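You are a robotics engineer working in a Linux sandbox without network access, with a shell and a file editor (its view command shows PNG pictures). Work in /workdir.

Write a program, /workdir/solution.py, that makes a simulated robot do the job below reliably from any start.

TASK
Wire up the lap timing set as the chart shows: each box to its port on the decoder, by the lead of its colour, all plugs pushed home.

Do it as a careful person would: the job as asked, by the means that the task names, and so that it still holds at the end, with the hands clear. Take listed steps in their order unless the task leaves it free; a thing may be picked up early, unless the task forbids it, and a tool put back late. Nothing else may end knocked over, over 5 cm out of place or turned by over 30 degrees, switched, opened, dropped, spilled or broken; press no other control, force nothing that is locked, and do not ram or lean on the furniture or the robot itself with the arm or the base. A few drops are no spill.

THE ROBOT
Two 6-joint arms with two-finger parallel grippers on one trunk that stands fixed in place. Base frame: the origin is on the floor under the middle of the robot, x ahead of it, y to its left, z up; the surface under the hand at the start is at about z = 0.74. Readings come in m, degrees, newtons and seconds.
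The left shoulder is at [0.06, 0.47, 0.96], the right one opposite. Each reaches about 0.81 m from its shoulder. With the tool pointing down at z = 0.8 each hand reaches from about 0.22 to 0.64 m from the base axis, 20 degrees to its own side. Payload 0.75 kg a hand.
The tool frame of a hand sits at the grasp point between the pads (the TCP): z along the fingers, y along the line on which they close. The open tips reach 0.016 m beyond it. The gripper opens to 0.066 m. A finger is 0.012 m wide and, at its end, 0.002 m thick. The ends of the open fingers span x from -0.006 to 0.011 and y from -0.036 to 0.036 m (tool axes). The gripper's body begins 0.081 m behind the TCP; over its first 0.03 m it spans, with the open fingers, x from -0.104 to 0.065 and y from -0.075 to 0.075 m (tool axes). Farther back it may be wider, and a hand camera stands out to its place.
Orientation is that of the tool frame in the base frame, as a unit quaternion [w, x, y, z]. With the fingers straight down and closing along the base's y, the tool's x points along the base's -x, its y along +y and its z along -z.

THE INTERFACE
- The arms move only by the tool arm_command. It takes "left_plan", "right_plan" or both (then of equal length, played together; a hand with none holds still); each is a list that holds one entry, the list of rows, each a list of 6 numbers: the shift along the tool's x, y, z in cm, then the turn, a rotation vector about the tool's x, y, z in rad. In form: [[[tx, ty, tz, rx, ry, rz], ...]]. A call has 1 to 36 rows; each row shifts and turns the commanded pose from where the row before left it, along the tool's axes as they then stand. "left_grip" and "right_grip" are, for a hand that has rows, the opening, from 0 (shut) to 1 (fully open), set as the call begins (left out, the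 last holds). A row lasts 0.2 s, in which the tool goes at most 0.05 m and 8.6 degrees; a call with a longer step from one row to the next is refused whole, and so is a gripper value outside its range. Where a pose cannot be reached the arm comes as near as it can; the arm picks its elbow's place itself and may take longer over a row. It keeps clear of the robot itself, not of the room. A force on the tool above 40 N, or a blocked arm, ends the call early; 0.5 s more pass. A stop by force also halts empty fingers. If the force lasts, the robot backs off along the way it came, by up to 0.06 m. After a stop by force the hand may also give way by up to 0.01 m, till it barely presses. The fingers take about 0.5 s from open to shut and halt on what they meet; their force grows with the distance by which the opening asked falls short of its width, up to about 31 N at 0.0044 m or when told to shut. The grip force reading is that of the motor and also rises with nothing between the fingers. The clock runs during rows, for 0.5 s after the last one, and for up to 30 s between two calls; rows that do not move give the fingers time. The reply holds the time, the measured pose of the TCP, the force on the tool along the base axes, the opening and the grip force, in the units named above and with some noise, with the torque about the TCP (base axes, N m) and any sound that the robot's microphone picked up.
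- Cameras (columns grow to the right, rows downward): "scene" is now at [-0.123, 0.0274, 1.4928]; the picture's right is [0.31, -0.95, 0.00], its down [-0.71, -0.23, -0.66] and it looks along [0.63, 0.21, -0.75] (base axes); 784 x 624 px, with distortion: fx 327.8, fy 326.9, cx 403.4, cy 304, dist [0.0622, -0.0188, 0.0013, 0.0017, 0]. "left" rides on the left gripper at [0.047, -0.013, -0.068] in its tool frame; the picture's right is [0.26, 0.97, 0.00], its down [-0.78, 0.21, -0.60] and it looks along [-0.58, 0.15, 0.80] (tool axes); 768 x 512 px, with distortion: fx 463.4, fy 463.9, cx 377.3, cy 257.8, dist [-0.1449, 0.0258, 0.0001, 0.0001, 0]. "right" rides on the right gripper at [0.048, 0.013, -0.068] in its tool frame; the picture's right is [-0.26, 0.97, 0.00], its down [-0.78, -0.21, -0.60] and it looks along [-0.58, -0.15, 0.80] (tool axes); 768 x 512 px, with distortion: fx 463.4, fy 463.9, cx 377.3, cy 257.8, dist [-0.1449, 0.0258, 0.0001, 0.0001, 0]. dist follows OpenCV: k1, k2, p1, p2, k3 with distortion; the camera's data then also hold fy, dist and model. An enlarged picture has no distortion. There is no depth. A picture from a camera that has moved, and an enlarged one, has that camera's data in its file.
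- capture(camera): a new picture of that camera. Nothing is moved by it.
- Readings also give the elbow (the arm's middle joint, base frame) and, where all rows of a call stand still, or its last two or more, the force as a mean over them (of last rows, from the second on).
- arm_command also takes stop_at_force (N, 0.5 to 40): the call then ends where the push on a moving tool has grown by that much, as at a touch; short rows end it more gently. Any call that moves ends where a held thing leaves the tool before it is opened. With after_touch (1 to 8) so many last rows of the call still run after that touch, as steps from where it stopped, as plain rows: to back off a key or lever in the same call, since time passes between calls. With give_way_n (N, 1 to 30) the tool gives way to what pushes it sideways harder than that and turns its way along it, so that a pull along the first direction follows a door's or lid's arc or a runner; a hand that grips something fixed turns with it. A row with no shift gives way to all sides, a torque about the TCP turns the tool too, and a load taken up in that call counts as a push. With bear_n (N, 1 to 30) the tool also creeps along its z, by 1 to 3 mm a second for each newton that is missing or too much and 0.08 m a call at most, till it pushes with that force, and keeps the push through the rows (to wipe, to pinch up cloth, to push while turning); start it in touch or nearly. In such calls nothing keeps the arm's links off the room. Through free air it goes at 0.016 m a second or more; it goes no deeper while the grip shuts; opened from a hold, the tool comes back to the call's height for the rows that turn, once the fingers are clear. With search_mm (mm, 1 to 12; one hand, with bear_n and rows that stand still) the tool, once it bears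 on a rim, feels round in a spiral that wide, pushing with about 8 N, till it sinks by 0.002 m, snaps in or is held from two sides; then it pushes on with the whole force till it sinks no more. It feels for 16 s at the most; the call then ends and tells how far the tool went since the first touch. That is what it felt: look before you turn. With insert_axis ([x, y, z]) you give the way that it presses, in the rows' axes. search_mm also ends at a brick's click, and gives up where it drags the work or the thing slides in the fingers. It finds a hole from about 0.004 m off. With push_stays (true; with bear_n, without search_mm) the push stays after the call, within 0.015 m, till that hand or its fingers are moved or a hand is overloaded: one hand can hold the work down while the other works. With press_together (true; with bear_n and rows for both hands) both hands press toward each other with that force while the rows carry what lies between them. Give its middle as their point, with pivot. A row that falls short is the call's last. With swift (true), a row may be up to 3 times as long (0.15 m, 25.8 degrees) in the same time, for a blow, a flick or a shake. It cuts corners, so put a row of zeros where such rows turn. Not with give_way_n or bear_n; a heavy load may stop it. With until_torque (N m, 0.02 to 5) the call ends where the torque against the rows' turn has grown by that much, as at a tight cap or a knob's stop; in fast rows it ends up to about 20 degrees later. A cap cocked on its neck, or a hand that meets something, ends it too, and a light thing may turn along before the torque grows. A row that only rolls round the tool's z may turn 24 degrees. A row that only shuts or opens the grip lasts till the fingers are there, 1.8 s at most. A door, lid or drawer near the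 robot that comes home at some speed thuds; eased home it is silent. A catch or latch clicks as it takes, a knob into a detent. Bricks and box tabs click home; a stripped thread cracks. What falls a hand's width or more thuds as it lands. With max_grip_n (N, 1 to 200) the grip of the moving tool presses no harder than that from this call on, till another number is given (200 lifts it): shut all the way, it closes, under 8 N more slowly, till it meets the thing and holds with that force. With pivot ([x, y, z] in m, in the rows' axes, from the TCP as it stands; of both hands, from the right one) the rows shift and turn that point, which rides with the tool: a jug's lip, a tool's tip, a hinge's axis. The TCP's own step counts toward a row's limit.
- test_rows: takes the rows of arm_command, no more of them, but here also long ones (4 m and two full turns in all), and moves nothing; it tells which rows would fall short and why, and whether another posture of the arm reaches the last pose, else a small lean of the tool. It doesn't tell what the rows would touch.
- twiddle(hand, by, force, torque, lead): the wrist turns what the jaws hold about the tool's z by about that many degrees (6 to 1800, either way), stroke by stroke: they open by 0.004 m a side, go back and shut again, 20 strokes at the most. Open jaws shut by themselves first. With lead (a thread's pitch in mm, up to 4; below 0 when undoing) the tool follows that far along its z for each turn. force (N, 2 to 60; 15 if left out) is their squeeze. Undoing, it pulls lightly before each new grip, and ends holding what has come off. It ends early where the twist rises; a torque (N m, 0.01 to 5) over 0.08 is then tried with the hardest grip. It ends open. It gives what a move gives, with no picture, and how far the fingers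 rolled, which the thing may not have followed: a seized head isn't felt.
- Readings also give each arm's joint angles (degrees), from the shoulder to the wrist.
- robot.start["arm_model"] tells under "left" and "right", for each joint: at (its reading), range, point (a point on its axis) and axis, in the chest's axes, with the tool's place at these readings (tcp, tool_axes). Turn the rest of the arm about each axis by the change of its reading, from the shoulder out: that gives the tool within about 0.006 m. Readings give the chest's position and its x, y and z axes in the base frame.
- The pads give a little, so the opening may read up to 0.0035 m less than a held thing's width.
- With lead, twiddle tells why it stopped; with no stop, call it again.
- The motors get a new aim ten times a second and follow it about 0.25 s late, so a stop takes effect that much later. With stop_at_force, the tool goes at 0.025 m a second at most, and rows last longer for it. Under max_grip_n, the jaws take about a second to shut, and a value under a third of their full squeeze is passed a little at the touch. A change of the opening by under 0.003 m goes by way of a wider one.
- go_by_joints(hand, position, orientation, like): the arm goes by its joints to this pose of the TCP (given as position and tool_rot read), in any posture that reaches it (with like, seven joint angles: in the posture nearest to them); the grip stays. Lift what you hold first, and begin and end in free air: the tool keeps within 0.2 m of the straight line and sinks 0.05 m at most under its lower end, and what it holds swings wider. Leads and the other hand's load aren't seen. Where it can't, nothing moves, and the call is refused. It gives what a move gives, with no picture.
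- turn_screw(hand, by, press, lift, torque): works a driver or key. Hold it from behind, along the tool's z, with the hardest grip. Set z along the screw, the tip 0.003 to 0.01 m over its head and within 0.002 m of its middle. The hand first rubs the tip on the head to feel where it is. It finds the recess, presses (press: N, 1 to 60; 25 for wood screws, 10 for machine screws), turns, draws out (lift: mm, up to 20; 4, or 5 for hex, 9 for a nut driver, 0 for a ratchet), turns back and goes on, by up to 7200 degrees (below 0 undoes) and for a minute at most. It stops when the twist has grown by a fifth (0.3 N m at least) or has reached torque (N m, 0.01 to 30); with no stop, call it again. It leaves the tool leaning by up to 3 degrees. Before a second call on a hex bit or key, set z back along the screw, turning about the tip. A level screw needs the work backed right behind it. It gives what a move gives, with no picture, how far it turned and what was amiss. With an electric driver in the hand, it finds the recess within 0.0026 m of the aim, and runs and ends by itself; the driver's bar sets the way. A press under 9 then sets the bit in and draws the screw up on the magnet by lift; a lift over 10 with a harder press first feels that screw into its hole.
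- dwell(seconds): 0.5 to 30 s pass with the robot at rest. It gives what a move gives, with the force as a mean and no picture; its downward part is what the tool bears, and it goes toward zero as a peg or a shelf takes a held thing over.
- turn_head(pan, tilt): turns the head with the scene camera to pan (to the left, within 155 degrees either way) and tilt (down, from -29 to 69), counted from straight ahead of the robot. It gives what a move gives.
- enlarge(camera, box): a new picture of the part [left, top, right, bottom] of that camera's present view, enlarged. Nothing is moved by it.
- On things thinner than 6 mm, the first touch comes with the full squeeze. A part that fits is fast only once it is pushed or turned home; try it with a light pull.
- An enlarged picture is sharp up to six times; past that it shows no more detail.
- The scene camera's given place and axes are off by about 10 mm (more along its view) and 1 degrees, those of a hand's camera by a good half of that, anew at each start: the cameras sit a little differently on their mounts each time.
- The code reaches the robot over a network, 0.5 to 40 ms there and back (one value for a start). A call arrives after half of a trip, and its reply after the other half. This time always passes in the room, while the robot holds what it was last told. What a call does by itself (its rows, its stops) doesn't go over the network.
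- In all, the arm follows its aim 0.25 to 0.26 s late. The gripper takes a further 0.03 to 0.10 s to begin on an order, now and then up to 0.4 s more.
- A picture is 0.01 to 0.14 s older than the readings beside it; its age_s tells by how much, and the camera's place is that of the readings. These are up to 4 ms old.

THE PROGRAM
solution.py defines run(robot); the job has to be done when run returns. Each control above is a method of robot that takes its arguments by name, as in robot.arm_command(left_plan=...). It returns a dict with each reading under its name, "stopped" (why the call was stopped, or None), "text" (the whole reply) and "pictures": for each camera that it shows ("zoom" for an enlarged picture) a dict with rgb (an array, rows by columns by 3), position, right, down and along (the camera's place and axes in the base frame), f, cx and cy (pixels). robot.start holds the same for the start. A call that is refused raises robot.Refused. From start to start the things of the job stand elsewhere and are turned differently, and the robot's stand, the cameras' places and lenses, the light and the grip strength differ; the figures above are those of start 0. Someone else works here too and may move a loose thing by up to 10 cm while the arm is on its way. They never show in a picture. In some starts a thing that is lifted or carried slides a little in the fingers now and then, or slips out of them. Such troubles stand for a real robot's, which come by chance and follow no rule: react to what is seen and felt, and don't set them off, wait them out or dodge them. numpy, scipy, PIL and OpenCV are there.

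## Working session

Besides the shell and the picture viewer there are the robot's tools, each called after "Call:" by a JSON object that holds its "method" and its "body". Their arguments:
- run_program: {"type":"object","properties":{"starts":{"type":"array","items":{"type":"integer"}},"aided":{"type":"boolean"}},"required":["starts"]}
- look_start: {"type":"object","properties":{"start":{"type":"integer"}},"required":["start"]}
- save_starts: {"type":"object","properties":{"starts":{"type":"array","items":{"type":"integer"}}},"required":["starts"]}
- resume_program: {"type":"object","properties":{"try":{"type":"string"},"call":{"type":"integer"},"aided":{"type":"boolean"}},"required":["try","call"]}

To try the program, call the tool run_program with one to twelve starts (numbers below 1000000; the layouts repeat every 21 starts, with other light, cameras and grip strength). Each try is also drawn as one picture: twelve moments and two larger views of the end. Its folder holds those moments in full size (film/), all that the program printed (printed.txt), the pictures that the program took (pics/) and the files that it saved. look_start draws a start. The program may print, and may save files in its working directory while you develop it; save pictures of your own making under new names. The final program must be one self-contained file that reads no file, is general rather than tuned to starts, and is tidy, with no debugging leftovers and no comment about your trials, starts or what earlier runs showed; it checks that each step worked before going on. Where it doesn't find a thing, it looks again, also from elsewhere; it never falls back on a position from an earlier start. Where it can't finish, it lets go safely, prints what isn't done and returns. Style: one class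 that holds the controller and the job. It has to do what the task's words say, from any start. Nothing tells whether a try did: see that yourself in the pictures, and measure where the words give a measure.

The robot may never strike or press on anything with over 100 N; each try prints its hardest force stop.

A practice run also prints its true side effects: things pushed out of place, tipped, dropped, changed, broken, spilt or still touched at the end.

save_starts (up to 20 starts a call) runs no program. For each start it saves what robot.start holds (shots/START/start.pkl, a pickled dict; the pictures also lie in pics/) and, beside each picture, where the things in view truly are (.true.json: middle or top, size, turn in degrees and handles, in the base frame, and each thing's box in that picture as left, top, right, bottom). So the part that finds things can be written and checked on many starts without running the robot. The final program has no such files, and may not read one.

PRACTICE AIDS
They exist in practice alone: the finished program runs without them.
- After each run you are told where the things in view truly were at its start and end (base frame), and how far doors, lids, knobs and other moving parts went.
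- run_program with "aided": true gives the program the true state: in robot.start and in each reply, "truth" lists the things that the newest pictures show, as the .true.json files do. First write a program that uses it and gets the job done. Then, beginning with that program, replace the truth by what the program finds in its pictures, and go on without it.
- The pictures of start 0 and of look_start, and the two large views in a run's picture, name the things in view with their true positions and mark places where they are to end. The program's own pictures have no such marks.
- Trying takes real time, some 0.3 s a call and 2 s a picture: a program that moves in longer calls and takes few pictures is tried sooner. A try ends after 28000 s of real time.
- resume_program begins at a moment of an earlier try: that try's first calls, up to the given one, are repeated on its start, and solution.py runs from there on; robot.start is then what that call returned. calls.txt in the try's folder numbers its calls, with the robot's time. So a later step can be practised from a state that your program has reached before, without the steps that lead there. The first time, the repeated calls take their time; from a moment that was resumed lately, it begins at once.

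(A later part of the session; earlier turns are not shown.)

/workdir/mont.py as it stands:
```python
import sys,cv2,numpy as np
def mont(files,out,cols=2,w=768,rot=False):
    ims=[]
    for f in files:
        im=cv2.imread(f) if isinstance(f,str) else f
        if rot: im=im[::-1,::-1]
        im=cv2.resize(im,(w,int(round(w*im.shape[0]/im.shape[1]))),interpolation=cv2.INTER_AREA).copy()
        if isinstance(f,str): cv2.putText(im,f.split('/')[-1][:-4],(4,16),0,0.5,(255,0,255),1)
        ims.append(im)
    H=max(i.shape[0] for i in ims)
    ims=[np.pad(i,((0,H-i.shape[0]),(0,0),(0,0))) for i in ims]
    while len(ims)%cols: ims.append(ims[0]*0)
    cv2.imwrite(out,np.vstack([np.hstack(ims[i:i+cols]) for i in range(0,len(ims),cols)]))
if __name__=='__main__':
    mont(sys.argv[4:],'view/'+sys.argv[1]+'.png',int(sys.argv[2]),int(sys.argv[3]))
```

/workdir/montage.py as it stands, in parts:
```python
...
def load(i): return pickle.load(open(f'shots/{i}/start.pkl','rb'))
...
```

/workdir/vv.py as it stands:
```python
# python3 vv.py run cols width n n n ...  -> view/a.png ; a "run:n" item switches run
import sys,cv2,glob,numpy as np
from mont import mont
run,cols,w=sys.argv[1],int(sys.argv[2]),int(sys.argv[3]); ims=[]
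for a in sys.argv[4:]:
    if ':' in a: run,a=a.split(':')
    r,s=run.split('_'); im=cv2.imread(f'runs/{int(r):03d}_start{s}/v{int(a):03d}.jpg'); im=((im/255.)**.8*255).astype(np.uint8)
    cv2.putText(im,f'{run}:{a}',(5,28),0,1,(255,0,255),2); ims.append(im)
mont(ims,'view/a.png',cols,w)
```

```bash
cd /workdir && sed -n 371,720p p4.py
```

```text
        view = min(self.overview, key=lambda view: abs(view["middle"][1] - pose[1, 3]))
        points = np.insert(patch((-0.035, tip_of(colour) + 0.005), (-0.024, 0.024)), 2, 0, axis=1)
        return paint_at(view, inverse(self.camera_pose(view)) @ pose, points, set(LEADS) - {colour}).mean()

    def spot_cost(self, spot, pose, port):
        """How bad a spot is for the plug that now has this pose and is meant for this port."""
        colour, partner, yaw = port[0], self.partner(port), yaw_of(spot)
        other_end = next(self.seat(other) for other in PORTS if other[0] == colour and other != port)
        mate = other_end if partner is None else partner
        way = np.linalg.norm((spot - pose)[:2, 3])
        apart = (spot - mate)[1, 3] * np.sign((self.seat(port) - other_end)[1, 3])
        earlier = [other for other in LEADS if other not in self.order[self.order.index(colour):]]
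        crossed = sum((plug["pose"] - pose)[1, 3] * (spot - plug["pose"])[1, 3] > 0 for plug, other in self.pairs if other[0] in earlier)
        return (max(way, 0.17 - 2.5 * way) + 0.3 * distance(spot, self.seat(port)) + 0.08 * abs(yaw) + 0.05 * abs(yaw - yaw_of(pose))
                + 3 * self.clutter(spot, colour) + 0.3 * crossed
                + 0.5 * max((self.hazard(other, spot, port) for other in earlier), default=0)
                + 0.4 * ramp(-apart, -0.03, -0.015) + 0.4 * ramp(-distance(spot, mate), -0.05, -0.035)
                + 3 * max(0, apart + 0.04 - SLACK, distance(spot, other_end) - SLACK))

    def choose_spot(self, pose, port, holds):
        """Where to lay the plug that has this pose, and by which of the holds: each is a hand, its joint angles and its
        pose in the plug's frame. The spot is clear, and if it can be, one from which the plug may go to its port."""
        colour, yaw, takers = port[0], yaw_of(pose), self.takers(port)
        spots = [self.lying(colour, self.state[RACK][0] - back, pose[1, 3] + aside, turned)
                 for back in (0.06, 0.08, 0.10, 0.125, 0.155) for aside in np.arange(-0.36, 0.37, 0.015)
                 for turned in (-0.5, 0.0, 0.5) + ((yaw / 2, yaw) if abs(yaw) > 1.2 else ())]
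        ranked = sorted(((self.spot_cost(spot, pose, port), spot) for spot in spots), key=lambda entry: entry[0])
        bearable = np.inf if colour == self.order[0] else ranked[0][0] + 0.12

        def takeable(spot):
            tools = [shifted(spot @ grasp_of(colour, skew=skew), -0.008, aside) for skew in (-0.1, 0.1) for aside in (-0.012, 0.012)]
            return any(all(self.ease(taker, tool) > 0.05 for tool in tools) for taker in takers)
        for _, spot in chain_of((entry for entry in ranked if entry[0] < bearable and takeable(entry[1])), ranked):
            for hold in holds:
                hand, near, grasp = hold
                if self.ease(hand, shifted(spot @ grasp, z=0.03), spot @ grasp, near=near) > 0.04:
                    return spot, hold
        raise Setback("there is no place to lay the plug")

    def choose_mover(self, plug, port):
        """The hand and the style of grasp that can set a plug aside."""
        options = []
        for hand in HANDS:
            for style in STYLES:
                tilt, flip, near = style
                if skew := self.choose_skew(hand, plug, style):
                    joints = self.joints_for(hand, self.hold(plug, tilt, skew[1]), near)
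                    options.append((skew[0] + 0.1 * (TILT - tilt), (hand, joints, grasp_of(port[0], tilt, skew=flip)), style))
        options.sort(key=lambda option: option[0])
        chosen = self.choose_spot(plug["pose"], port, [hold for _, hold, _ in options])[1]
        return next((hold[0], style) for _, hold, style in options if hold is chosen)

    # ---- taking and laying plugs ----

    def grasp(self, hand, plug, style, along):
        """The tool's pose for taking a lying plug, and the order for the fingers' opening."""
        skew = self.choose_skew(hand, plug, style, least=0.0)
        if not skew:
            raise Setback(f"the plug lies out of the {hand} hand's reach")
        gap = (BODIES[plug["colour"]][0] + 0.014 * abs(np.sin(skew[1]))) / abs(np.cos(skew[1])) + 0.011
        return self.hold(plug, style[0], skew[1], along), {hand + "_grip": gap / FULL_GAP}

    def pick(self, hand, plug, port, style=USUAL_STYLE):
        """Homes in on a lying plug, grasps it where no cable is in the way, and lifts it. Tells whether it was made out there."""
        colour = plug["colour"]
        tool, opening = self.grasp(hand, plug, style, -0.002)
        self.fly(hand, shifted(tool, z=HOVER), style[2], **opening)
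        seen = self.spot_plug(self.look(hand), plug, 0.025)["pose"]
        plug = dict(plug, pose=self.lying(colour, *seen[:2, 3], yaw_of(seen)))
        tool, opening = self.grasp(hand, plug, style, -0.002)
        self.move(hand, shifted(tool, z=CLOSE_LOOK), **opening)
        view = self.look(hand)
        plug = self.spot_plug(view, plug, 0.015)
        to_camera = inverse(self.camera_pose(view)) @ self.settled(plug)
        along = min((-0.002, -0.005, 0.001, -0.008),
                    key=lambda along: round(flanks(view, to_camera, (along - 0.012, along + 0.006)).sum() / 0.003))
        tool, opening = self.grasp(hand, plug, style, along)
        self.move(hand, shifted(tool, z=0.014), **opening)
        self.settle(hand, shifted(tool, z=0.014), FINGERTIPS, (0.002, 0.002, 0.005), 2)
        width = self.shut_on(hand, tool)
        if min(abs(width - side) for side in BODIES[colour]) > 0.0016:
            self.send(hand, np.zeros((2, 6)), **opening)
            width = self.shut_on(hand, shifted(tool, z=0.0035))
        if width > BODIES[colour][0] + 0.006:
            raise Setback("the fingers shut on something else")
        self.held = between_pads(inverse(self.tool(hand)) @ self.settled(plug))
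        self.check_held(hand, colour)
        if width < BODIES[colour][0] - 0.0025 and colour == "blue":
            self.topple(hand, port)
            raise Setback("the plug lay on its edge")
        self.lift(hand, colour, overlaid(view, to_camera, colour), CLOSE_LOOK)
        recognised, places = self.measure_held(hand, colour)
        if self.caught and self.lift(hand, colour, places, 0.0):
            recognised, _ = self.measure_held(hand, colour)
        if abs(self.reading[hand + "_finger_gap"] + PAD_GIVE - BODIES[colour][0]) > 0.0016:
            self.caught = True
            raise Setback("the fingers do not hold the plug alone")
        return recognised

    def shut_on(self, hand, tool):
        """Shuts the fingers at a pose; returns the width of what they hold."""
        self.move(hand, tool)
        self.settle(hand, tool, FINGERTIPS, (0.003, 0.003, 0.0015), 3)
        return self.grip(hand, 0.0) + PAD_GIVE

    def lift(self, hand, colour, places, height):
        """Lifts the held plug. If a cable lies across it ahead of the fingers, at these places, it is first drawn out
        from under that; tells whether it was. A cable that runs between the fingers would only be torn along."""
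        tool, pads = shifted(self.tool(hand), z=0.004), carry(inverse(self.held), PADS)[0]
        way, across = [tool], len(places) > 1 and places.min() > pads + 0.002
        if across:
            back = (tool @ self.held)[:3, 0] * (-1, -1, 0) * (tip_of(colour) - places.min() + 0.02)
            way += [shifted(tool, *share * back) for share in (1.0, 0.7, 0.4)
                    if self.ease(hand, shifted(tool, *share * back), near=self.joints(hand)) > 0][:1]
        self.move(hand, *way, shifted(way[-1], z=height))
        return across

    def topple(self, hand, port):
        """Rolls a flat plug that is held by its edges past its tipping point, this way or that, and lets it sink flat."""
        plug, grasp = shifted(self.tool(hand) @ self.held, z=0.035), inverse(self.held)
        tools = [plug @ pose_of(turn((roll * (-1) ** self.setbacks[port], 0, 0))) @ grasp for roll in (0.9, -0.9, 0.75, -0.75)]
        self.move(hand, plug @ grasp, *[tool for tool in tools if self.ease(hand, tool, near=self.joints(hand)) > -0.1][:1])
        self.let_go(hand)

    def set_aside(self, hand, port):
        """Lays the held plug on a clear spot, drawing it forward so that its cable trails behind."""
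        self.check_held(hand, port[0])
        near, tilt = self.joints(hand), tilt_of(self.held)
        excess = tilt - np.clip(tilt, 0, TILT)
        grasp = inverse(swung(self.held, excess))
        spot, _ = self.choose_spot(self.tool(hand) @ self.held, port, [(hand, near, grasp)])
        tool = shifted(spot @ grasp, z=0.001 + 0.02 * abs(excess))
        behind = shifted(tool, *spot[:3, 0] * -0.03 + 0.03 * UP)
        self.fly(hand, behind if self.ease(hand, behind, tool, near=near) > 0 else shifted(tool, z=0.03), near)
        self.move(hand, shifted(tool, z=0.008))
        self.settle(hand, tool, FINGERTIPS, (0.004, 0.004, 0.002), 2)
        self.let_go(hand)

    def let_go(self, hand):
        """Opens the fingers and draws them back along themselves."""
        self.held, self.caught = None, False
        self.grip(hand, 0.027)
        tool = self.tool(hand)
        self.move(hand, shifted(tool, *-0.03 * tool[:3, 2] + 0.01 * UP))

    # ---- plugging in ----

    def offering(self, port, roll, place):
        """The tool's pose that has the held plug's tip at a place, counted from a port's mouth in the rack's axes."""
        return shifted(self.seat(port, roll, LEADS[port[0]]["pin"][0]), *self.rack()[:3, :3] @ place) @ inverse(self.held)

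    def tip(self, hand, port):
        """Where the held plug's tip is, counted likewise."""
        return carry(inverse(self.seat(port)) @ self.tool(hand) @ self.held, (tip_of(port[0]), 0, 0)) - (BODY_LENGTH / 2, 0, 0)

    def press(self, hand, port, roll, place, force):
        """Leads the tip a short step on to a place, and lets it lean with a force (N). Returns where it has got to.

        The arm is ten times stiffer along itself than across, so the force is made joint by joint."""
        goal, lever = self.correction(hand, self.offering(port, roll, place), carry(self.held, (tip_of(port[0]), 0, 0)))
        sag, play = self.friction[hand]
        lag = sag + play * ((goal - self.joints(hand))[:3] / 0.001).clip(-1, 1) + (self.rack()[:3, :3] @ force) @ lever / STIFFNESS
        self.send(hand, self.rows_to(hand, goal + np.r_[lag, 0, 0, 0], least=2) + [np.zeros(6)])
        self.check_held(hand, port[0])
        return self.tip(hand, port)

    def feel(self, hand, port, roll, height):
        """Wipes the tip lightly across the port. Returns the depth at which it met the front, or None if it did not catch."""
        outward, point = OUTWARD[hand], carry(self.held, (tip_of(port[0]), 0, 0))
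        aside = 0.0012 * outward
        self.move(hand, self.offering(port, roll, (-0.010, aside, height)))
        for depth, tries in ((-0.0065, 1), (-0.0035, 3)):
            self.settle(hand, self.offering(port, roll, (depth, aside, height)), point, (0.0018, 0.002, 0.0013), tries)
        tip = self.press(hand, port, roll, (0, aside, height), (3, 0, 0))
        touch, aside = tip[0], tip[1]
        for step in range(8):
            before, aside = tip, outward * (min(outward * tip[1], outward * aside) - 0.0012)
            tip = self.press(hand, port, roll, (tip[0] + 0.001, aside, height), (6, -1.8 * outward, 0))
            if step == 0 and abs(tip[1]) > 0.0015:
                touch = tip[0]
            if tip[0] - touch > 0.001 or outward * (before[1] - tip[1]) < 0.0004 and abs(tip[1]) < 0.0025:
                return touch
            if outward * tip[1] < -0.0035:
                break
        return None

    def push_home(self, hand, port, roll, touch):
        """Pushes the plug on, harder where it sticks, and eases off again; tells whether it has snapped home."""
        pin, start, force, self.heard = LEADS[port[0]]["pin"][0], self.tip(hand, port), 9, ""
        tip = start
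        for _ in range(40):
            before, step = tip, 0.002 if touch + 0.002 < tip[0] < pin - 0.014 else 0.001
            tip = self.press(hand, port, roll, tip + (step, 0, 0), (force, 0, 0))
            force += 3 * (tip[0] - before[0] < 0.0005)
            skidded = tip[0] < touch + 0.003 and np.linalg.norm((tip - start)[1:]) > 0.003
            if "snap" in self.heard or skidded or force > (27 if touch + 0.0025 < tip[0] < pin - 0.001 else 15):
                break
        if "snap" in self.heard:
            tip = self.press(hand, port, roll, tip + (0.0005, 0, 0), (12, 0, 0))
        self.press(hand, port, roll, tip, (0, 0, 0))
        return "snap" in self.heard

    def withdraw(self, hand, port, roll):
        """Draws the held plug straight out of a port; tells whether it came. One that holds fast has latched."""
        tip, stuck = self.tip(hand, port), 0
        while tip[0] > 0.0045:
            before, tip = tip, self.press(hand, port, roll, tip - (0.002, 0, 0), (-6, 0, 0))
            stuck += before[0] - tip[0] < 0.0005
            if stuck > 3:
                self.press(hand, port, roll, tip, (0, 0, 0))
                return False
        self.move(hand, self.offering(port, roll, (-0.010, *tip[1:])), self.offering(port, roll, (-GATE, 0, 0.012)))
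        return True

    def plug_in(self, hand, port):
        """Carries the held plug to a port and pushes it home."""
        easiest = self.choose_roll(hand, port, inverse(self.held))
        if not easiest:
            raise Setback(f"the {hand} hand cannot bring the plug to its port")
        roll = easiest[1]
        self.fly(hand, self.offering(port, roll, (-GATE, 0, 0.012)))
        for height in (0.0003, 0.0003, -0.002, 0.0025, -0.0035, 0.004):
            self.check_sitting(self.measure_held(hand, port[0])[0])
            if self.ease(hand, self.offering(port, roll, (LEADS[port[0]]["pin"][0], 0, 0)), near=self.joints(hand)) < 0:
                raise Setback("the plug has swung in the fingers")
            touch = self.feel(hand, port, roll, height)
            if touch is not None and self.push_home(hand, port, roll, touch) or not self.withdraw(hand, port, roll):
                self.open_ports.remove(port)
                return self.let_go(hand)
        raise Setback("the plug does not go into its port")

    # ---- checking the ports ----

    def shortfall(self, hand, port):
        """Looks at a port from above. Returns how far the plug in it is from home; None if there is no plug."""
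        colour, pin = port[0], LEADS[port[0]]["pin"][0]
        tool = shifted(self.seat(port) @ grasp_of(colour, along=-0.008), z=0.045)
        if distance(self.tool(hand), tool) > 0.2:
            self.fly(hand, tool, **{hand + "_grip": 0.6})
        else:
            self.move(hand, tool, **{hand + "_grip": 0.6})
        view = self.look(hand)
        seat = inverse(self.camera_pose(view)) @ self.seat(port)
        merit, gap = max((shoulder(view, seat @ pose_of(at=(-gap, aside, 0)), colour), gap)
                         for gap in np.arange(-0.002, pin, 0.00025) for aside in (-0.001, 0, 0.001))
        return gap if merit > 0.5 else None

    def reseat(self, hand, port, roll, gap):
        """Takes hold of a plug that sticks in its port and pushes it home."""
        plug = self.seat(port, roll, gap)
        tool = plug @ grasp_of(port[0], along=-0.004)
        above = shifted(tool, *-0.02 * tool[:3, 2])
        self.move(hand, above, **{hand + "_grip": 0.028 / FULL_GAP})
        self.settle(hand, above, FINGERTIPS, (0.003, 0.002, 0.003), 2)
        self.move(hand, tool)
        self.settle(hand, tool, FINGERTIPS, (0.002, 0.001, 0.002), 3)
        self.grip(hand, 0.0)
        self.held = between_pads(inverse(self.tool(hand)) @ plug)
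        try:
            self.push_home(hand, port, roll, 0.0)
        finally:
            self.let_go(hand)

    def inspect(self):
        """Looks at every port closely, pushes home what is not, and notes which ports are still open."""
        rolls = {port: self.takers(port) for port in PORTS}
        for hand in HANDS:
            ports = [port for port in PORTS if rolls[port] and min(rolls[port], key=rolls[port].get) == hand]
            for port in sorted(ports, key=lambda port: -OUTWARD[hand] * LEADS[port[0]][port[1]]):
                with suppress(Setback):
                    gap = self.shortfall(hand, port)
                    if gap is not None and gap > HOME:
                        self.reseat(hand, port, rolls[port][hand][1], gap)
                        gap = self.shortfall(hand, port)
                    self.open_ports = [other for other in self.open_ports if other != port]
                    if gap is None or gap > 2 * HOME:
                        self.open_ports.append(port)
            self.park(hand)

    # ---- the job ----

    def prepare(self):
        """Finds the rack and calibrates the cameras and the arms on it."""
        for hand in HANDS:
            self.park(hand)
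        for pan, tilt in ((0.0, 48.0), (10.0, 42.0), (-10.0, 54.0)):
            self.aim_head(pan, tilt)
            self.survey()
            if any(view["marks"] for view in self.overview):
                break
        else:
            raise Setback("the decoder is not to be seen")
        for hand in HANDS:
            if not (self.calibrate(hand) or self.calibrate(hand)):
                raise Setback(f"the {hand} camera does not make out the labels")

    def work(self, plug, port, hand):
        """Takes one plug to its port, or sets it aside. Whatever happens, the hand ends empty and parked."""
        try:
            if hand:
                self.check_sitting(self.pick(hand, plug, port))
                self.plug_in(hand, port)
            else:
                self.setbacks[port] += 1
                hand, style = self.choose_mover(plug, port)
                self.pick(hand, plug, port, style)
                self.set_aside(hand, port)
        except Setback as setback:
            print(f"{port[0]} lead, {port[1]} end: {setback}")
            self.setbacks[port] += 1
            if hand:
                self.give_up(hand, port)
        if hand:
            self.park(hand)

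    def give_up(self, hand, port):
        """Lays down what the hand still holds, and opens it."""
        for _ in range(2):
            with suppress(Setback):
                if self.held is not None:
                    return self.set_aside(hand, port)
        with suppress(Setback):
            self.let_go(hand)

    def wire(self):
        """Goes on plugging as long as a port is open and a plug for it is to be found."""
        while self.open_ports:
            self.survey()
            job = self.choose_job(self.loose_plugs(self.overview)) or self.choose_job(self.loose_plugs(self.scout()))
            if not job:
                return
            self.work(*job)

    def run(self):
        try:
            self.prepare()
            for _ in range(4):
                self.wire()
                self.inspect()
                if not self.open_ports:
                    break
        except Setback as setback:
            print(f"Stopping: {setback}")
        for colour, side in self.open_ports:
            print(f"Not done: the {colour} lead is not plugged home in the {side}.")


def run(robot):
    Wirer(robot).run()
```

```bash
cd /workdir && cat tr.sh && ./tr.sh 20_10 295 345 'look marks' | cut -c1-200
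```

```text
#!/bin/bash
# tr.sh 18_4 from to [pattern to drop]
r=$(printf "%03d" ${1%_*}); awk -v a=$2 -v b=$3 '$1+0>=a && $1+0<=b' runs/${r}_start${1#*_}/trace.txt | grep -v "look marks${4:+\|$4}" | sed 's/np.int64//; s/np\.//g; s/stopped in row [0-9]* ([a-z ]*): //; s/(the readings.*//; s/  */ /g; s/ dq \[[^]]*\]//; s/sitting,hooked//' | cut -c1-150
295 grip 0.027 0.027
296 drive r [ 483 -262 832] err [ 1.6 -1. 0.7] rot 0.5 q [ 35 22 118 101 -22 103] F [12.1, 6.8, -10.2] 
297 drive r [ 340 -470 1000] err [-1. 0.7 7. ] rot 1.5 q [ 15 -36 142 148 -44 53] F [2.4, 2.0, -10.2] 
301 SURVEY [25, 11, 6] r(382,305,31|1.4) r(414,250,24|1.4) y(404,159,19|1.4) y(442,105,24|1.4) b(469,-181,-4|1.0)
301 ORDER bry 
301 JOB ('blue', 'decoder') right [ 469. -181.] -4
302 drive r [ 459 -177 843] err [-0.8 -3.3 -6.6] rot 1.0 q [ 49 28 107 116 -37 101] F [-9.1, -9.4, 5.3] 
303 spot [ 464.8 -178.2 745.7] yaw -7 pitch 2 TRUTH err [-4.7 1.8 -0.3] yaw -7 tilt 90
304 drive r [ 455 -174 793] err [-2.4 1.1 0.3] rot 0.5 q [ 50 34 106 110 -37 113] F [-7.7, -8.9, 5.7] 
305 spot [ 465.3 -178.2 744.6] yaw -8 pitch 4 TRUTH err [-4.2 1.8 -1.4] yaw -7 tilt 90
306 drive r [ 455 -173 773] err [0.2 0.6 0.7] rot 0.2 q [ 50 38 105 106 -36 118] F [-6.7, -6.6, 7.8] 
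307 drive r [ 455 -173 759] err [3. 0.9 3.4] rot 0.8 q [ 50 40 105 103 -36 121] F [-6.0, -6.7, 10.9] 
308 drive r [ 455 -172 759] err [2.7 0.4 2. ] rot 1.0 q [ 50 40 105 103 -36 122] F [4.7, 1.0, 8.2] 
309 drive r [ 455 -172 758] err [ 2.3 -0.1 1.6] rot 0.8 q [ 50 40 105 102 -36 122] F [8.5, 6.9, 8.4] 
310 grip 0.0 0.0148
311 drive r [ 456 -173 797] err [-4. -0.1 -7.8] rot 1.1 q [ 51 35 106 109 -37 113] F [7.1, 8.6, -10.8] 
312 held True [-3.6 0.3] [1.9 0.6 0. ] tilt 37 pitch 3 gap 0.0148 TRUTH err [-4.4 1.6 0.7] yaw -6 tilt 93
313 TROUBLE the held thing left the tool; the commanded pose is now the measured one
313 drive r [463 -48 809] err [-44.6 -48.4 53. ] rot 3.0 q [ 59 31 93 130 -50 91] F [8.0, 16.5, -5.2] the held thing left the tool; the commanded pose
313 PRINT blue lead, decoder end: the right arm: the held thing left the tool; the commanded pose is now the measured one
314 grip 0.027 0.027
315 drive r [401 -96 896] err [-0.4 5.1 22.2] rot 2.9 q [ 61 24 94 132 -53 89] F [9.8, 15.7, -3.8] 
316 drive r [ 340 -470 1000] err [-1.2 -2.6 8.3] rot 3.0 q [ 13 -37 141 152 -42 49] F [10.9, 4.5, 3.8] 
320 SURVEY [26, 11, 7] r(382,305,31|1.4) r(414,250,24|1.4) y(402,159,15|1.4) y(442,105,24|1.4)
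320 ORDER ry yb:1.0
320 JOB ('yellow', 'box') None [402.1 159. ] 16
320 SPOT [465.1 234. ] 0
320 MOVER left [40. 0.] [ 40. 30. 110. 100. -25. 100.]
321 drive l [393 150 844] err [-3.9 2.1 -3.9] rot 0.9 q [ 60 28 106 124 -51 112] F [-3.1, 5.1, 5.5] 
322 spot [401.7 158.4 746.7] yaw 15 pitch 0 TRUTH err [-4.7 1. -0.3] yaw 15 tilt 90
323 drive l [392 150 793] err [ 1.2 2. -0.3] rot 0.5 q [ 60 34 106 118 -47 120] F [0.5, -2.1, 4.9] 
324 spot [401.7 158.8 747.2] yaw 15 pitch -1 TRUTH err [-4.7 1.5 0.2] yaw 15 tilt 90
325 drive l [394 150 772] err [0.1 0.8 0.7] rot 0.3 q [ 60 37 106 116 -46 123] F [-7.0, 11.2, 6.8] 
326 drive l [394 150 758] err [-0.2 0.4 1.4] rot 0.2 q [ 60 39 106 114 -44 126] F [-4.5, 7.9, 7.3] 
327 grip 0.0 0.0125
328 drive l [394 151 798] err [-1.1 -0.4 -5.6] rot 0.4 q [ 60 34 106 118 -47 120] F [7.5, -12.5, -9.6] 
329 held True [ 0. -0.2] [ 0. -0.1 0. ] tilt 40 pitch -0 gap 0.0125 TRUTH err [-4.9 1.3 1.9] yaw 15 tilt 90
329 SPOT [465.4 233.6] 0
330 drive l [428 226 790] err [-0.1 0.7 -1. ] rot 0.2 q [ 46 27 123 86 -28 128] F [-9.0, 7.7, 7.2] 
331 drive l [458 226 767] err [ 0.9 -1.6 -1. ] rot 0.3 q [ 42 33 117 83 -26 129] F [-7.5, 8.3, 7.0] 
332 drive l [459 226 761] err [ 0.3 -2.3 1.2] rot 0.5 q [ 42 34 117 80 -26 132] F [1.0, -2.3, 5.5] 
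333 drive l [459 227 760] err [-0.7 -1.2 -0.1] rot 0.3 q [ 42 34 117 80 -26 132] F [2.9, -3.1, 3.9] 
334 grip 0.027 0.0277
335 drive l [439 227 793] err [-0.5 -0.8 1.3] rot 0.3 q [ 44 27 122 88 -27 125] F [10.1, -8.2, -9.9] 
336 drive l [ 340 470 1000] err [-3.3 -0.2 3.2] rot 0.9 q [ 16 -36 142 148 -44 53] F [3.0, 0.2, -9.1] 
340 SURVEY [26, 11, 7] r(383,306,31|1.4) r(418,253,19|1.3) y(469,233,12|1.4) y(444,110,-8|1.4)
340 ORDER ry 
340 JOB ('red', 'decoder') left [418.9 253. ] 20
341 drive l [410 244 844] err [-0.9 0.1 -1.1] rot 0.6 q [ 50 20 119 117 -45 116] F [0.0, 0.7, 6.3] 
342 spot [413.9 250.7 746.1] yaw 25 pitch -3 TRUTH err [-4.1 1.7 -0.9] yaw 26 tilt 90
343 drive l [406 240 794] err [-1.2 0. -3.5] rot 0.4 q [ 52 30 117 113 -45 128] F [-8.5, 10.3, 6.3] 
344 spot [414.1 251. 747.6] yaw 26 pitch 0 TRUTH err [-3.9 2. 0.6] yaw 26 tilt 90
345 drive l [409 241 772] err [-0.5 1.7 -0.1] rot 0.5 q [ 51 33 117 111 -44 132] F [-7.3, 6.9, 7.1] 
```

View /workdir/runs/020_start10/film.png

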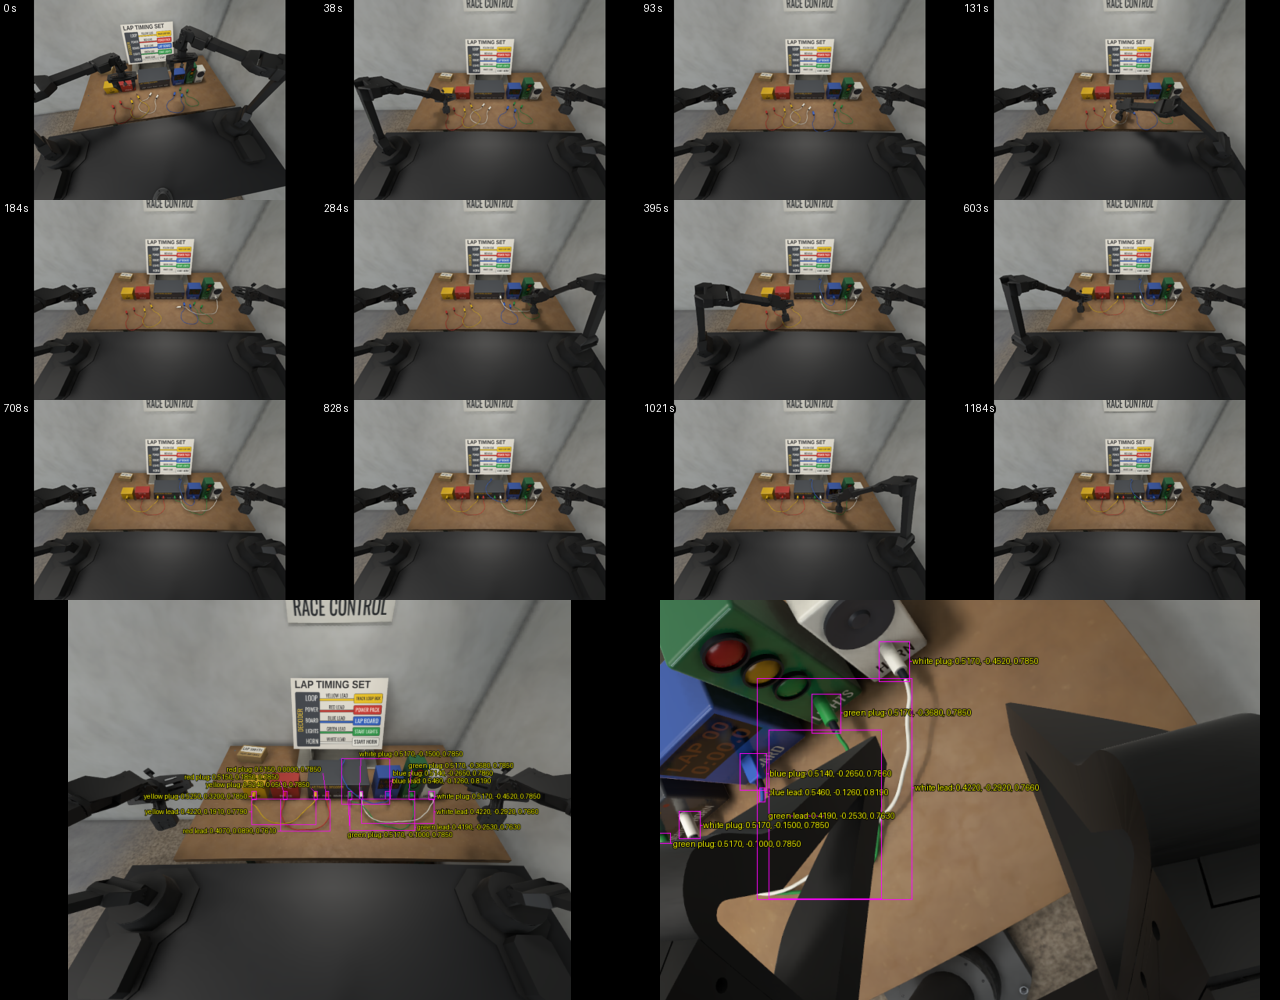

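```bash
cd /workdir && ls runs/020_start10/v*.jpg | sed 's/.*v//; s/.jpg//' | tr '\n' ' ' | cut -c1-600; echo; python3 vv.py 20_10 3 620 299 301 303 305 312 318 && python3 - <<'E'
import pickle
L=pickle.load(open('/workdir/runs/020_start10/log.pkl','rb'))['log']
for e in L:
    if e['n'] in (313,314): print(e['n'],e['rep']['text'][:900]); print(len(e['kw'].get('right_plan')[0]))
E
```

```text
008 009 010 011 013 015 017 019 021 023 025 029 031 033 035 037 039 041 044 045 046 048 050 055 063 064 065 067 069 075 083 084 085 087 089 096 098 114 115 116 118 120 130 138 139 140 142 144 149 151 162 186 207 208 209 211 213 220 222 238 239 240 242 244 249 251 271 272 273 275 277 282 284 299 300 301 303 305 312 318 319 320 322 324 329 338 339 340 342 344 349 351 365 366 367 369 371 376 384 385 386 388 390 395 397 411 412 413 415 417 426 427 428 430 432 437 439 467 468 469 471 473 480 482 484 506 507 508 510 512 514 516 518 520 524 526 528 530 532 534 538 543 544 545 547 549 551 553 555 557 

313 time_s: 383.1
left_position: [0.3389, 0.4709, 0.9964]
left_tool_rot: [-0.062, 0.928, 0.163, 0.33]
left_wrist_force: [-0.2, -0.4, 0.6]
left_wrist_torque: [-0.02, 0.05, -0.01]
left_finger_gap: 0.03
left_gripper_force: 0.1
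left_joint angles: [15.3, -34.3, 0.0, 141.8, 147.4, -43.7, 53.4]
left_elbow: [-0.056, 0.5021, 1.2409]
right_position: [0.4184, -0.0965, 0.8616]
right_tool_rot: [0.043, 0.941, 0.0, 0.336]
right_wrist_force: [8.0, 16.5, -5.2]
right_wrist_torque: [-0.3, 0.06, -0.25]
right_finger_gap: 0.0
right_gripper_force: 15.0
right_joint angles: [59.2, 31.3, 0.0, 93.3, 129.9, -49.7, 90.9]
right_elbow: [0.166, -0.2929, 1.1859]
right joints allow a turn about the tool's z of: [80.0, -260.0]
chest position: [-0.0002, 0.0, 0.96]
chest axes: [[1.0, 0.0, 0.0], [0.0, 1.0, 0.0], [0.0, 0.0, 1.0]]
head pan, tilt: [-0.1, 48.0]
stopped in row 10 (right hand): the held thing left the tool; the comman
15
314 time_s: 384.4
left_position: [0.3389, 0.4708, 0.9964]
left_tool_rot: [-0.062, 0.928, 0.163, 0.33]
left_wrist_force: [-0.3, -0.2, 0.2]
left_mean force: [-0.06, 0.03, 0.14]
left_wrist_torque: [0.0, 0.0, 0.01]
left_finger_gap: 0.03
left_gripper_force: 0.0
left_joint angles: [15.3, -34.3, 0.0, 141.8, 147.4, -43.7, 53.4]
left_elbow: [-0.056, 0.5021, 1.2409]
right_position: [0.4188, -0.097, 0.862]
right_tool_rot: [0.043, 0.941, -0.001, 0.337]
right_wrist_force: [5.4, 11.4, -5.7]
right_mean force: [6.35, 12.69, -5.69]
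right_wrist_torque: [-0.29, -0.04, -0.15]
right_finger_gap: 0.027
right_gripper_force: 0.0
right_joint angles: [59.2, 31.1, 0.0, 93.4, 129.9, -49.7, 90.9]
right_elbow: [0.166, -0.2929, 1.1859]
right joints allow a turn about the tool's z of: [80.0, -260.0]
chest position: [-0.0002, 0.0, 0.96]
chest axes: [[1.0, 0.0, 0.0], [0.0, 1.0, 0.0], [0.0, 0.0, 1.0]]
head pan, tilt: [-0.1, 48
3
```

View /workdir/view/a.png

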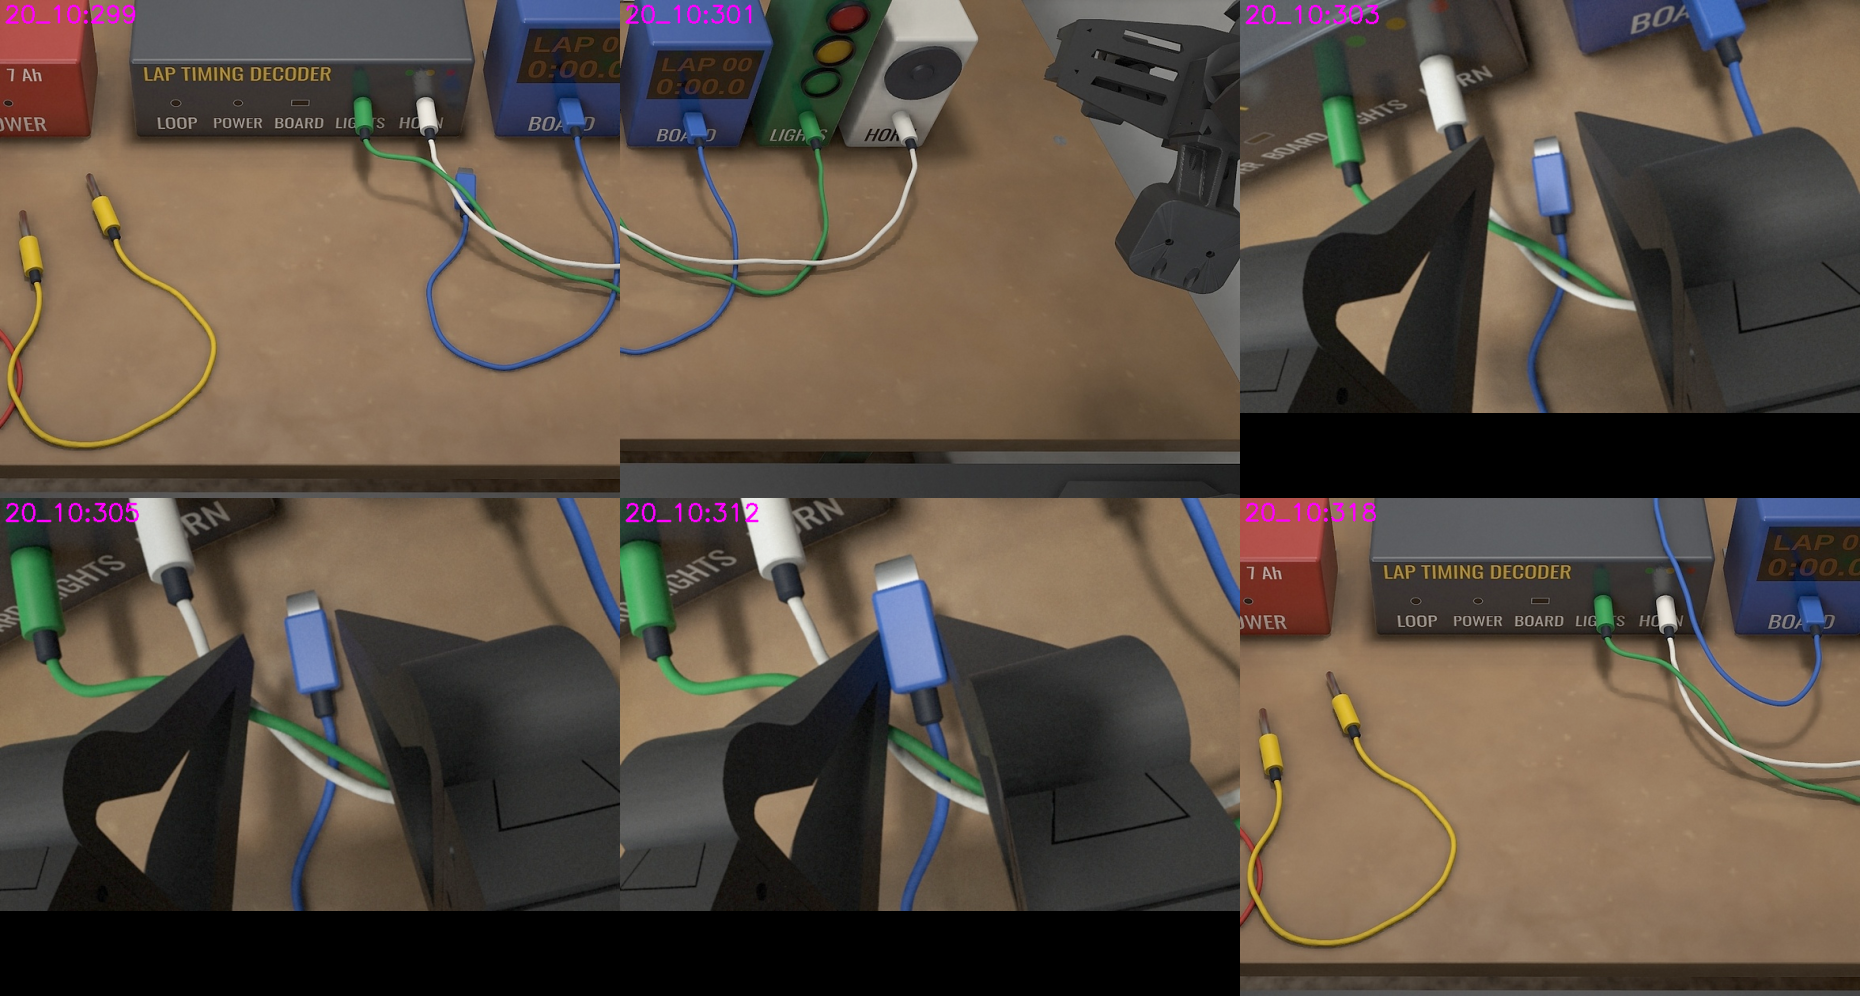

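```bash
cd /workdir && grep -H "held thing left\|slipped out" runs/0{16,18,19,20}_start*/trace.txt | grep PRINT | cut -c1-140; ./tr.sh 20_4 260 282 | cut -c1-170; ./tr.sh 20_10 413 430 | cut -c1-170
```

```text
runs/018_start2/trace.txt:54 PRINT yellow lead, decoder end: the left arm: stopped in row 8 (left hand): the held thing left the tool; the c
runs/018_start5/trace.txt:338 PRINT blue lead, decoder end: the right arm: stopped in row 9 (right hand): the held thing left the tool; the 
runs/020_start10/trace.txt:313 PRINT blue lead, decoder end: the right arm: stopped in row 10 (right hand): the held thing left the tool; th
runs/020_start10/trace.txt:421 PRINT yellow lead, decoder end: the plug has slipped out of the fingers
runs/020_start4/trace.txt:271 PRINT yellow lead, decoder end: the left arm: stopped in row 11 (left hand): the held thing left the tool; the
260 SURVEY [25, 11, 9] r(473,341,-4|1.5) r(453,277,-4|1.4) y(424,195,-19|1.4) y(376,176,-19|1.4) g(453,-255,0|1.4) g(471,-314,4|1.4)
260 ORDER yrg rd:0.2
260 JOB ('yellow', 'decoder') left [376. 176.8] -20
261 drive l [363 181 841] err [-0.2 1.7 -5.5] rot 0.9 q [ 54 15 130 91 -22 114] F [-0.4, -3.1, 5.3] 
262 spot [374.1 177.3 745. ] yaw -24 pitch -0 TRUTH err [ 1.2 -2.9 -2. ] yaw -24 tilt 90
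263 drive l [361 182 791] err [0.2 0.2 0.7] rot 0.2 q [ 52 22 132 58 -21 144] F [0.7, -3.3, 4.7] 
264 spot [374. 176.9 745.3] yaw -24 pitch -1 TRUTH err [ 1.1 -3.2 -1.9] yaw -24 tilt 90
265 drive l [361 181 770] err [-2.4 1.7 -2.5] rot 0.7 q [ 52 27 132 49 -23 153] F [-4.4, 7.1, 9.1] 
266 drive l [362 182 771] err [0.1 0.2 0.1] rot 0.3 q [ 52 27 132 50 -23 153] F [-3.1, 1.2, -8.6] 
267 drive l [361 181 756] err [-1.8 -0.1 -0.8] rot 0.3 q [ 52 30 131 46 -25 157] F [-4.6, 8.9, 6.6] 
268 grip 0.0 0.0124
269 drive l [359 181 794] err [-0.5 0.3 -1. ] rot 0.2 q [ 52 22 132 59 -21 143] F [7.7, -10.2, -12.3] 
270 held True [0. 1.] [-0. -0.1 0. ] tilt 40 pitch -0 gap 0.0124 TRUTH err [ 1. -2.1 -1.2] yaw -23 tilt 89
271 TROUBLE the held thing left the tool; the commanded pose is now the measured one
271 heard thud
271 drive l [445 149 805] err [-33.9 7.1 60.9] rot 4.6 q [ 54 20 113 121 -34 93] F [7.8, -12.9, -5.8] the held thing left the tool; the commanded pose
271 PRINT yellow lead, decoder end: the left arm: the held thing left the tool; the commanded pose is now the measured one
272 grip 0.027 0.027
273 drive l [391 158 899] err [ 1.3 -1.9 17.6] rot 2.1 q [ 56 11 114 127 -38 87] F [9.0, -12.1, -5.8] 
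274 drive l [ 340 470 1000] err [ 0.9 0.5 10.9] rot 2.1 q [ 14 -36 141 151 -43 49] F [11.7, -3.9, 3.4] 
278 SURVEY [25, 11, 9] r(473,341,-4|1.5) r(453,277,-8|1.4) y(424,195,-24|1.4) y(402,173,-15|1.4) g(453,-255,0|1.4) g(471,-314,4|1.4)
278 ORDER yrg rd:0.2
278 JOB ('yellow', 'decoder') left [402. 173.7] -16
279 drive l [388 178 841] err [ -9.2 3.2 -11.8] rot 2.2 q [ 52 18 126 99 -23 108] F [0.3, -2.1, 5.2] 
280 spot [399.1 174.3 744.4] yaw -20 pitch -0 TRUTH err [ 1.5 -3.1 -2.6] yaw -19 tilt 90
281 drive l [386 178 791] err [-2. -0.4 -2.4] rot 0.5 q [ 51 25 127 70 -21 135] F [0.4, -2.8, 5.6] 
282 spot [398.6 174.3 745.2] yaw -20 pitch -1 TRUTH err [ 1. -3.1 -2. ] yaw -19 tilt 90
413 SURVEY [21, 8, 7] y(456,251,59|1.4) y(444,90,0|1.1)
413 ORDER y 
413 JOB ('yellow', 'decoder') left [444. 90.3] 0
414 drive l [433 84 843] err [-6.2 -0.9 -8.6] rot 1.3 q [ 59 35 94 124 -43 94] F [-9.4, 12.0, 4.4] 
415 spot [443.3 89.8 746.9] yaw 2 pitch 1 TRUTH err [-4.7 1.2 0. ] yaw -178 tilt 90
416 drive l [432 84 793] err [-0.2 0. -1.3] rot 0.1 q [ 59 41 93 119 -42 104] F [-8.6, 10.9, 6.3] 
417 spot [443.2 89.7 747.5] yaw 2 pitch 0 TRUTH err [-4.8 1. 0.5] yaw -178 tilt 90
418 drive l [432 84 771] err [ 0.5 -0.2 0.7] rot 0.5 q [ 59 44 92 117 -40 107] F [-9.0, 11.9, 6.7] 
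419 drive l [431 84 757] err [ 0. 0.9 -0.1] rot 0.4 q [ 59 45 92 114 -40 109] F [-8.5, 10.6, 8.0] 
420 grip 0.0 0.0125
421 drive l [432 85 796] err [-0. -0.2 -2.3] rot 0.2 q [ 59 41 93 119 -42 104] F [8.9, -13.6, -10.0] 
421 PRINT yellow lead, decoder end: the plug has slipped out of the fingers
422 grip 0.027 0.027
423 drive l [413 84 828] err [-2. -1.7 1.2] rot 0.2 q [ 61 35 95 122 -45 102] F [9.4, -14.6, -7.6] 
424 drive l [ 340 470 1000] err [-4.1 1.6 5.4] rot 1.2 q [ 15 -37 142 147 -44 53] F [10.1, -5.4, 3.6] 
428 SURVEY [21, 8, 7] y(453,248,64|1.4) y(456,87,4|1.5)
428 ORDER y 
428 JOB ('yellow', 'decoder') left [457. 87.4] 4
429 drive l [445 82 843] err [-1.6 -0.4 -5.9] rot 0.6 q [ 58 38 88 127 -47 94] F [-10.2, 14.1, 3.9] 
430 spot [453.3 86.9 746.8] yaw -4 pitch -0 TRUTH err [-4.7 1.3 -0.2] yaw 176 tilt 90
```

```bash
cd /workdir && python3 - <<'E'
import pickle,glob,numpy as np
for d in sorted(glob.glob('runs/0[12][680]_start*')):
    try: L=pickle.load(open(d+'/log.pkl','rb'))['log']
    except Exception as e: continue
    g={'left':[],'right':[]}
    for e in L:
        r=e['rep']
        for h in g:
            if h+'_finger_gap' in r and .009<r[h+'_finger_gap']<.016 and r[h+'_gripper_force']>3: g[h].append(r[h+'_gripper_force'])
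    print(d,{h:(round(np.median(v),1) if v else None) for h,v in g.items()})
E
```

```text
runs/010_start0 {'left': np.float64(31.1), 'right': np.float64(31.1)}
runs/010_start1 {'left': np.float64(32.9), 'right': np.float64(33.0)}
runs/016_start0 {'left': np.float64(31.0), 'right': np.float64(31.0)}
runs/016_start1 {'left': np.float64(32.9), 'right': np.float64(33.0)}
runs/018_start2 {'left': np.float64(26.0), 'right': np.float64(26.0)}
runs/018_start3 {'left': np.float64(33.0), 'right': np.float64(33.0)}
runs/018_start4 {'left': np.float64(31.0), 'right': np.float64(31.0)}
runs/018_start5 {'left': np.float64(20.0), 'right': np.float64(20.0)}
runs/018_start6 {'left': np.float64(33.0), 'right': np.float64(33.0)}
runs/018_start7 {'left': np.float64(32.1), 'right': np.float64(32.0)}
runs/018_start8 {'left': np.float64(33.0), 'right': np.float64(33.0)}
runs/018_start9 {'left': np.float64(32.9), 'right': np.float64(33.0)}
runs/020_start10 {'left': np.float64(20.9), 'right': np.float64(21.0)}
runs/020_start11 {'left': np.float64(32.0), 'right': np.float64(32.0)}
runs/020_start12 {'left': np.float64(32.9), 'right': np.float64(33.0)}
runs/020_start4 {'left': np.float64(31.0), 'right': np.float64(31.0)}
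runs/020_start5 {'left': np.float64(20.1), 'right': np.float64(20.0)}
runs/020_start8 {'left': np.float64(33.0), 'right': np.float64(33.0)}
```

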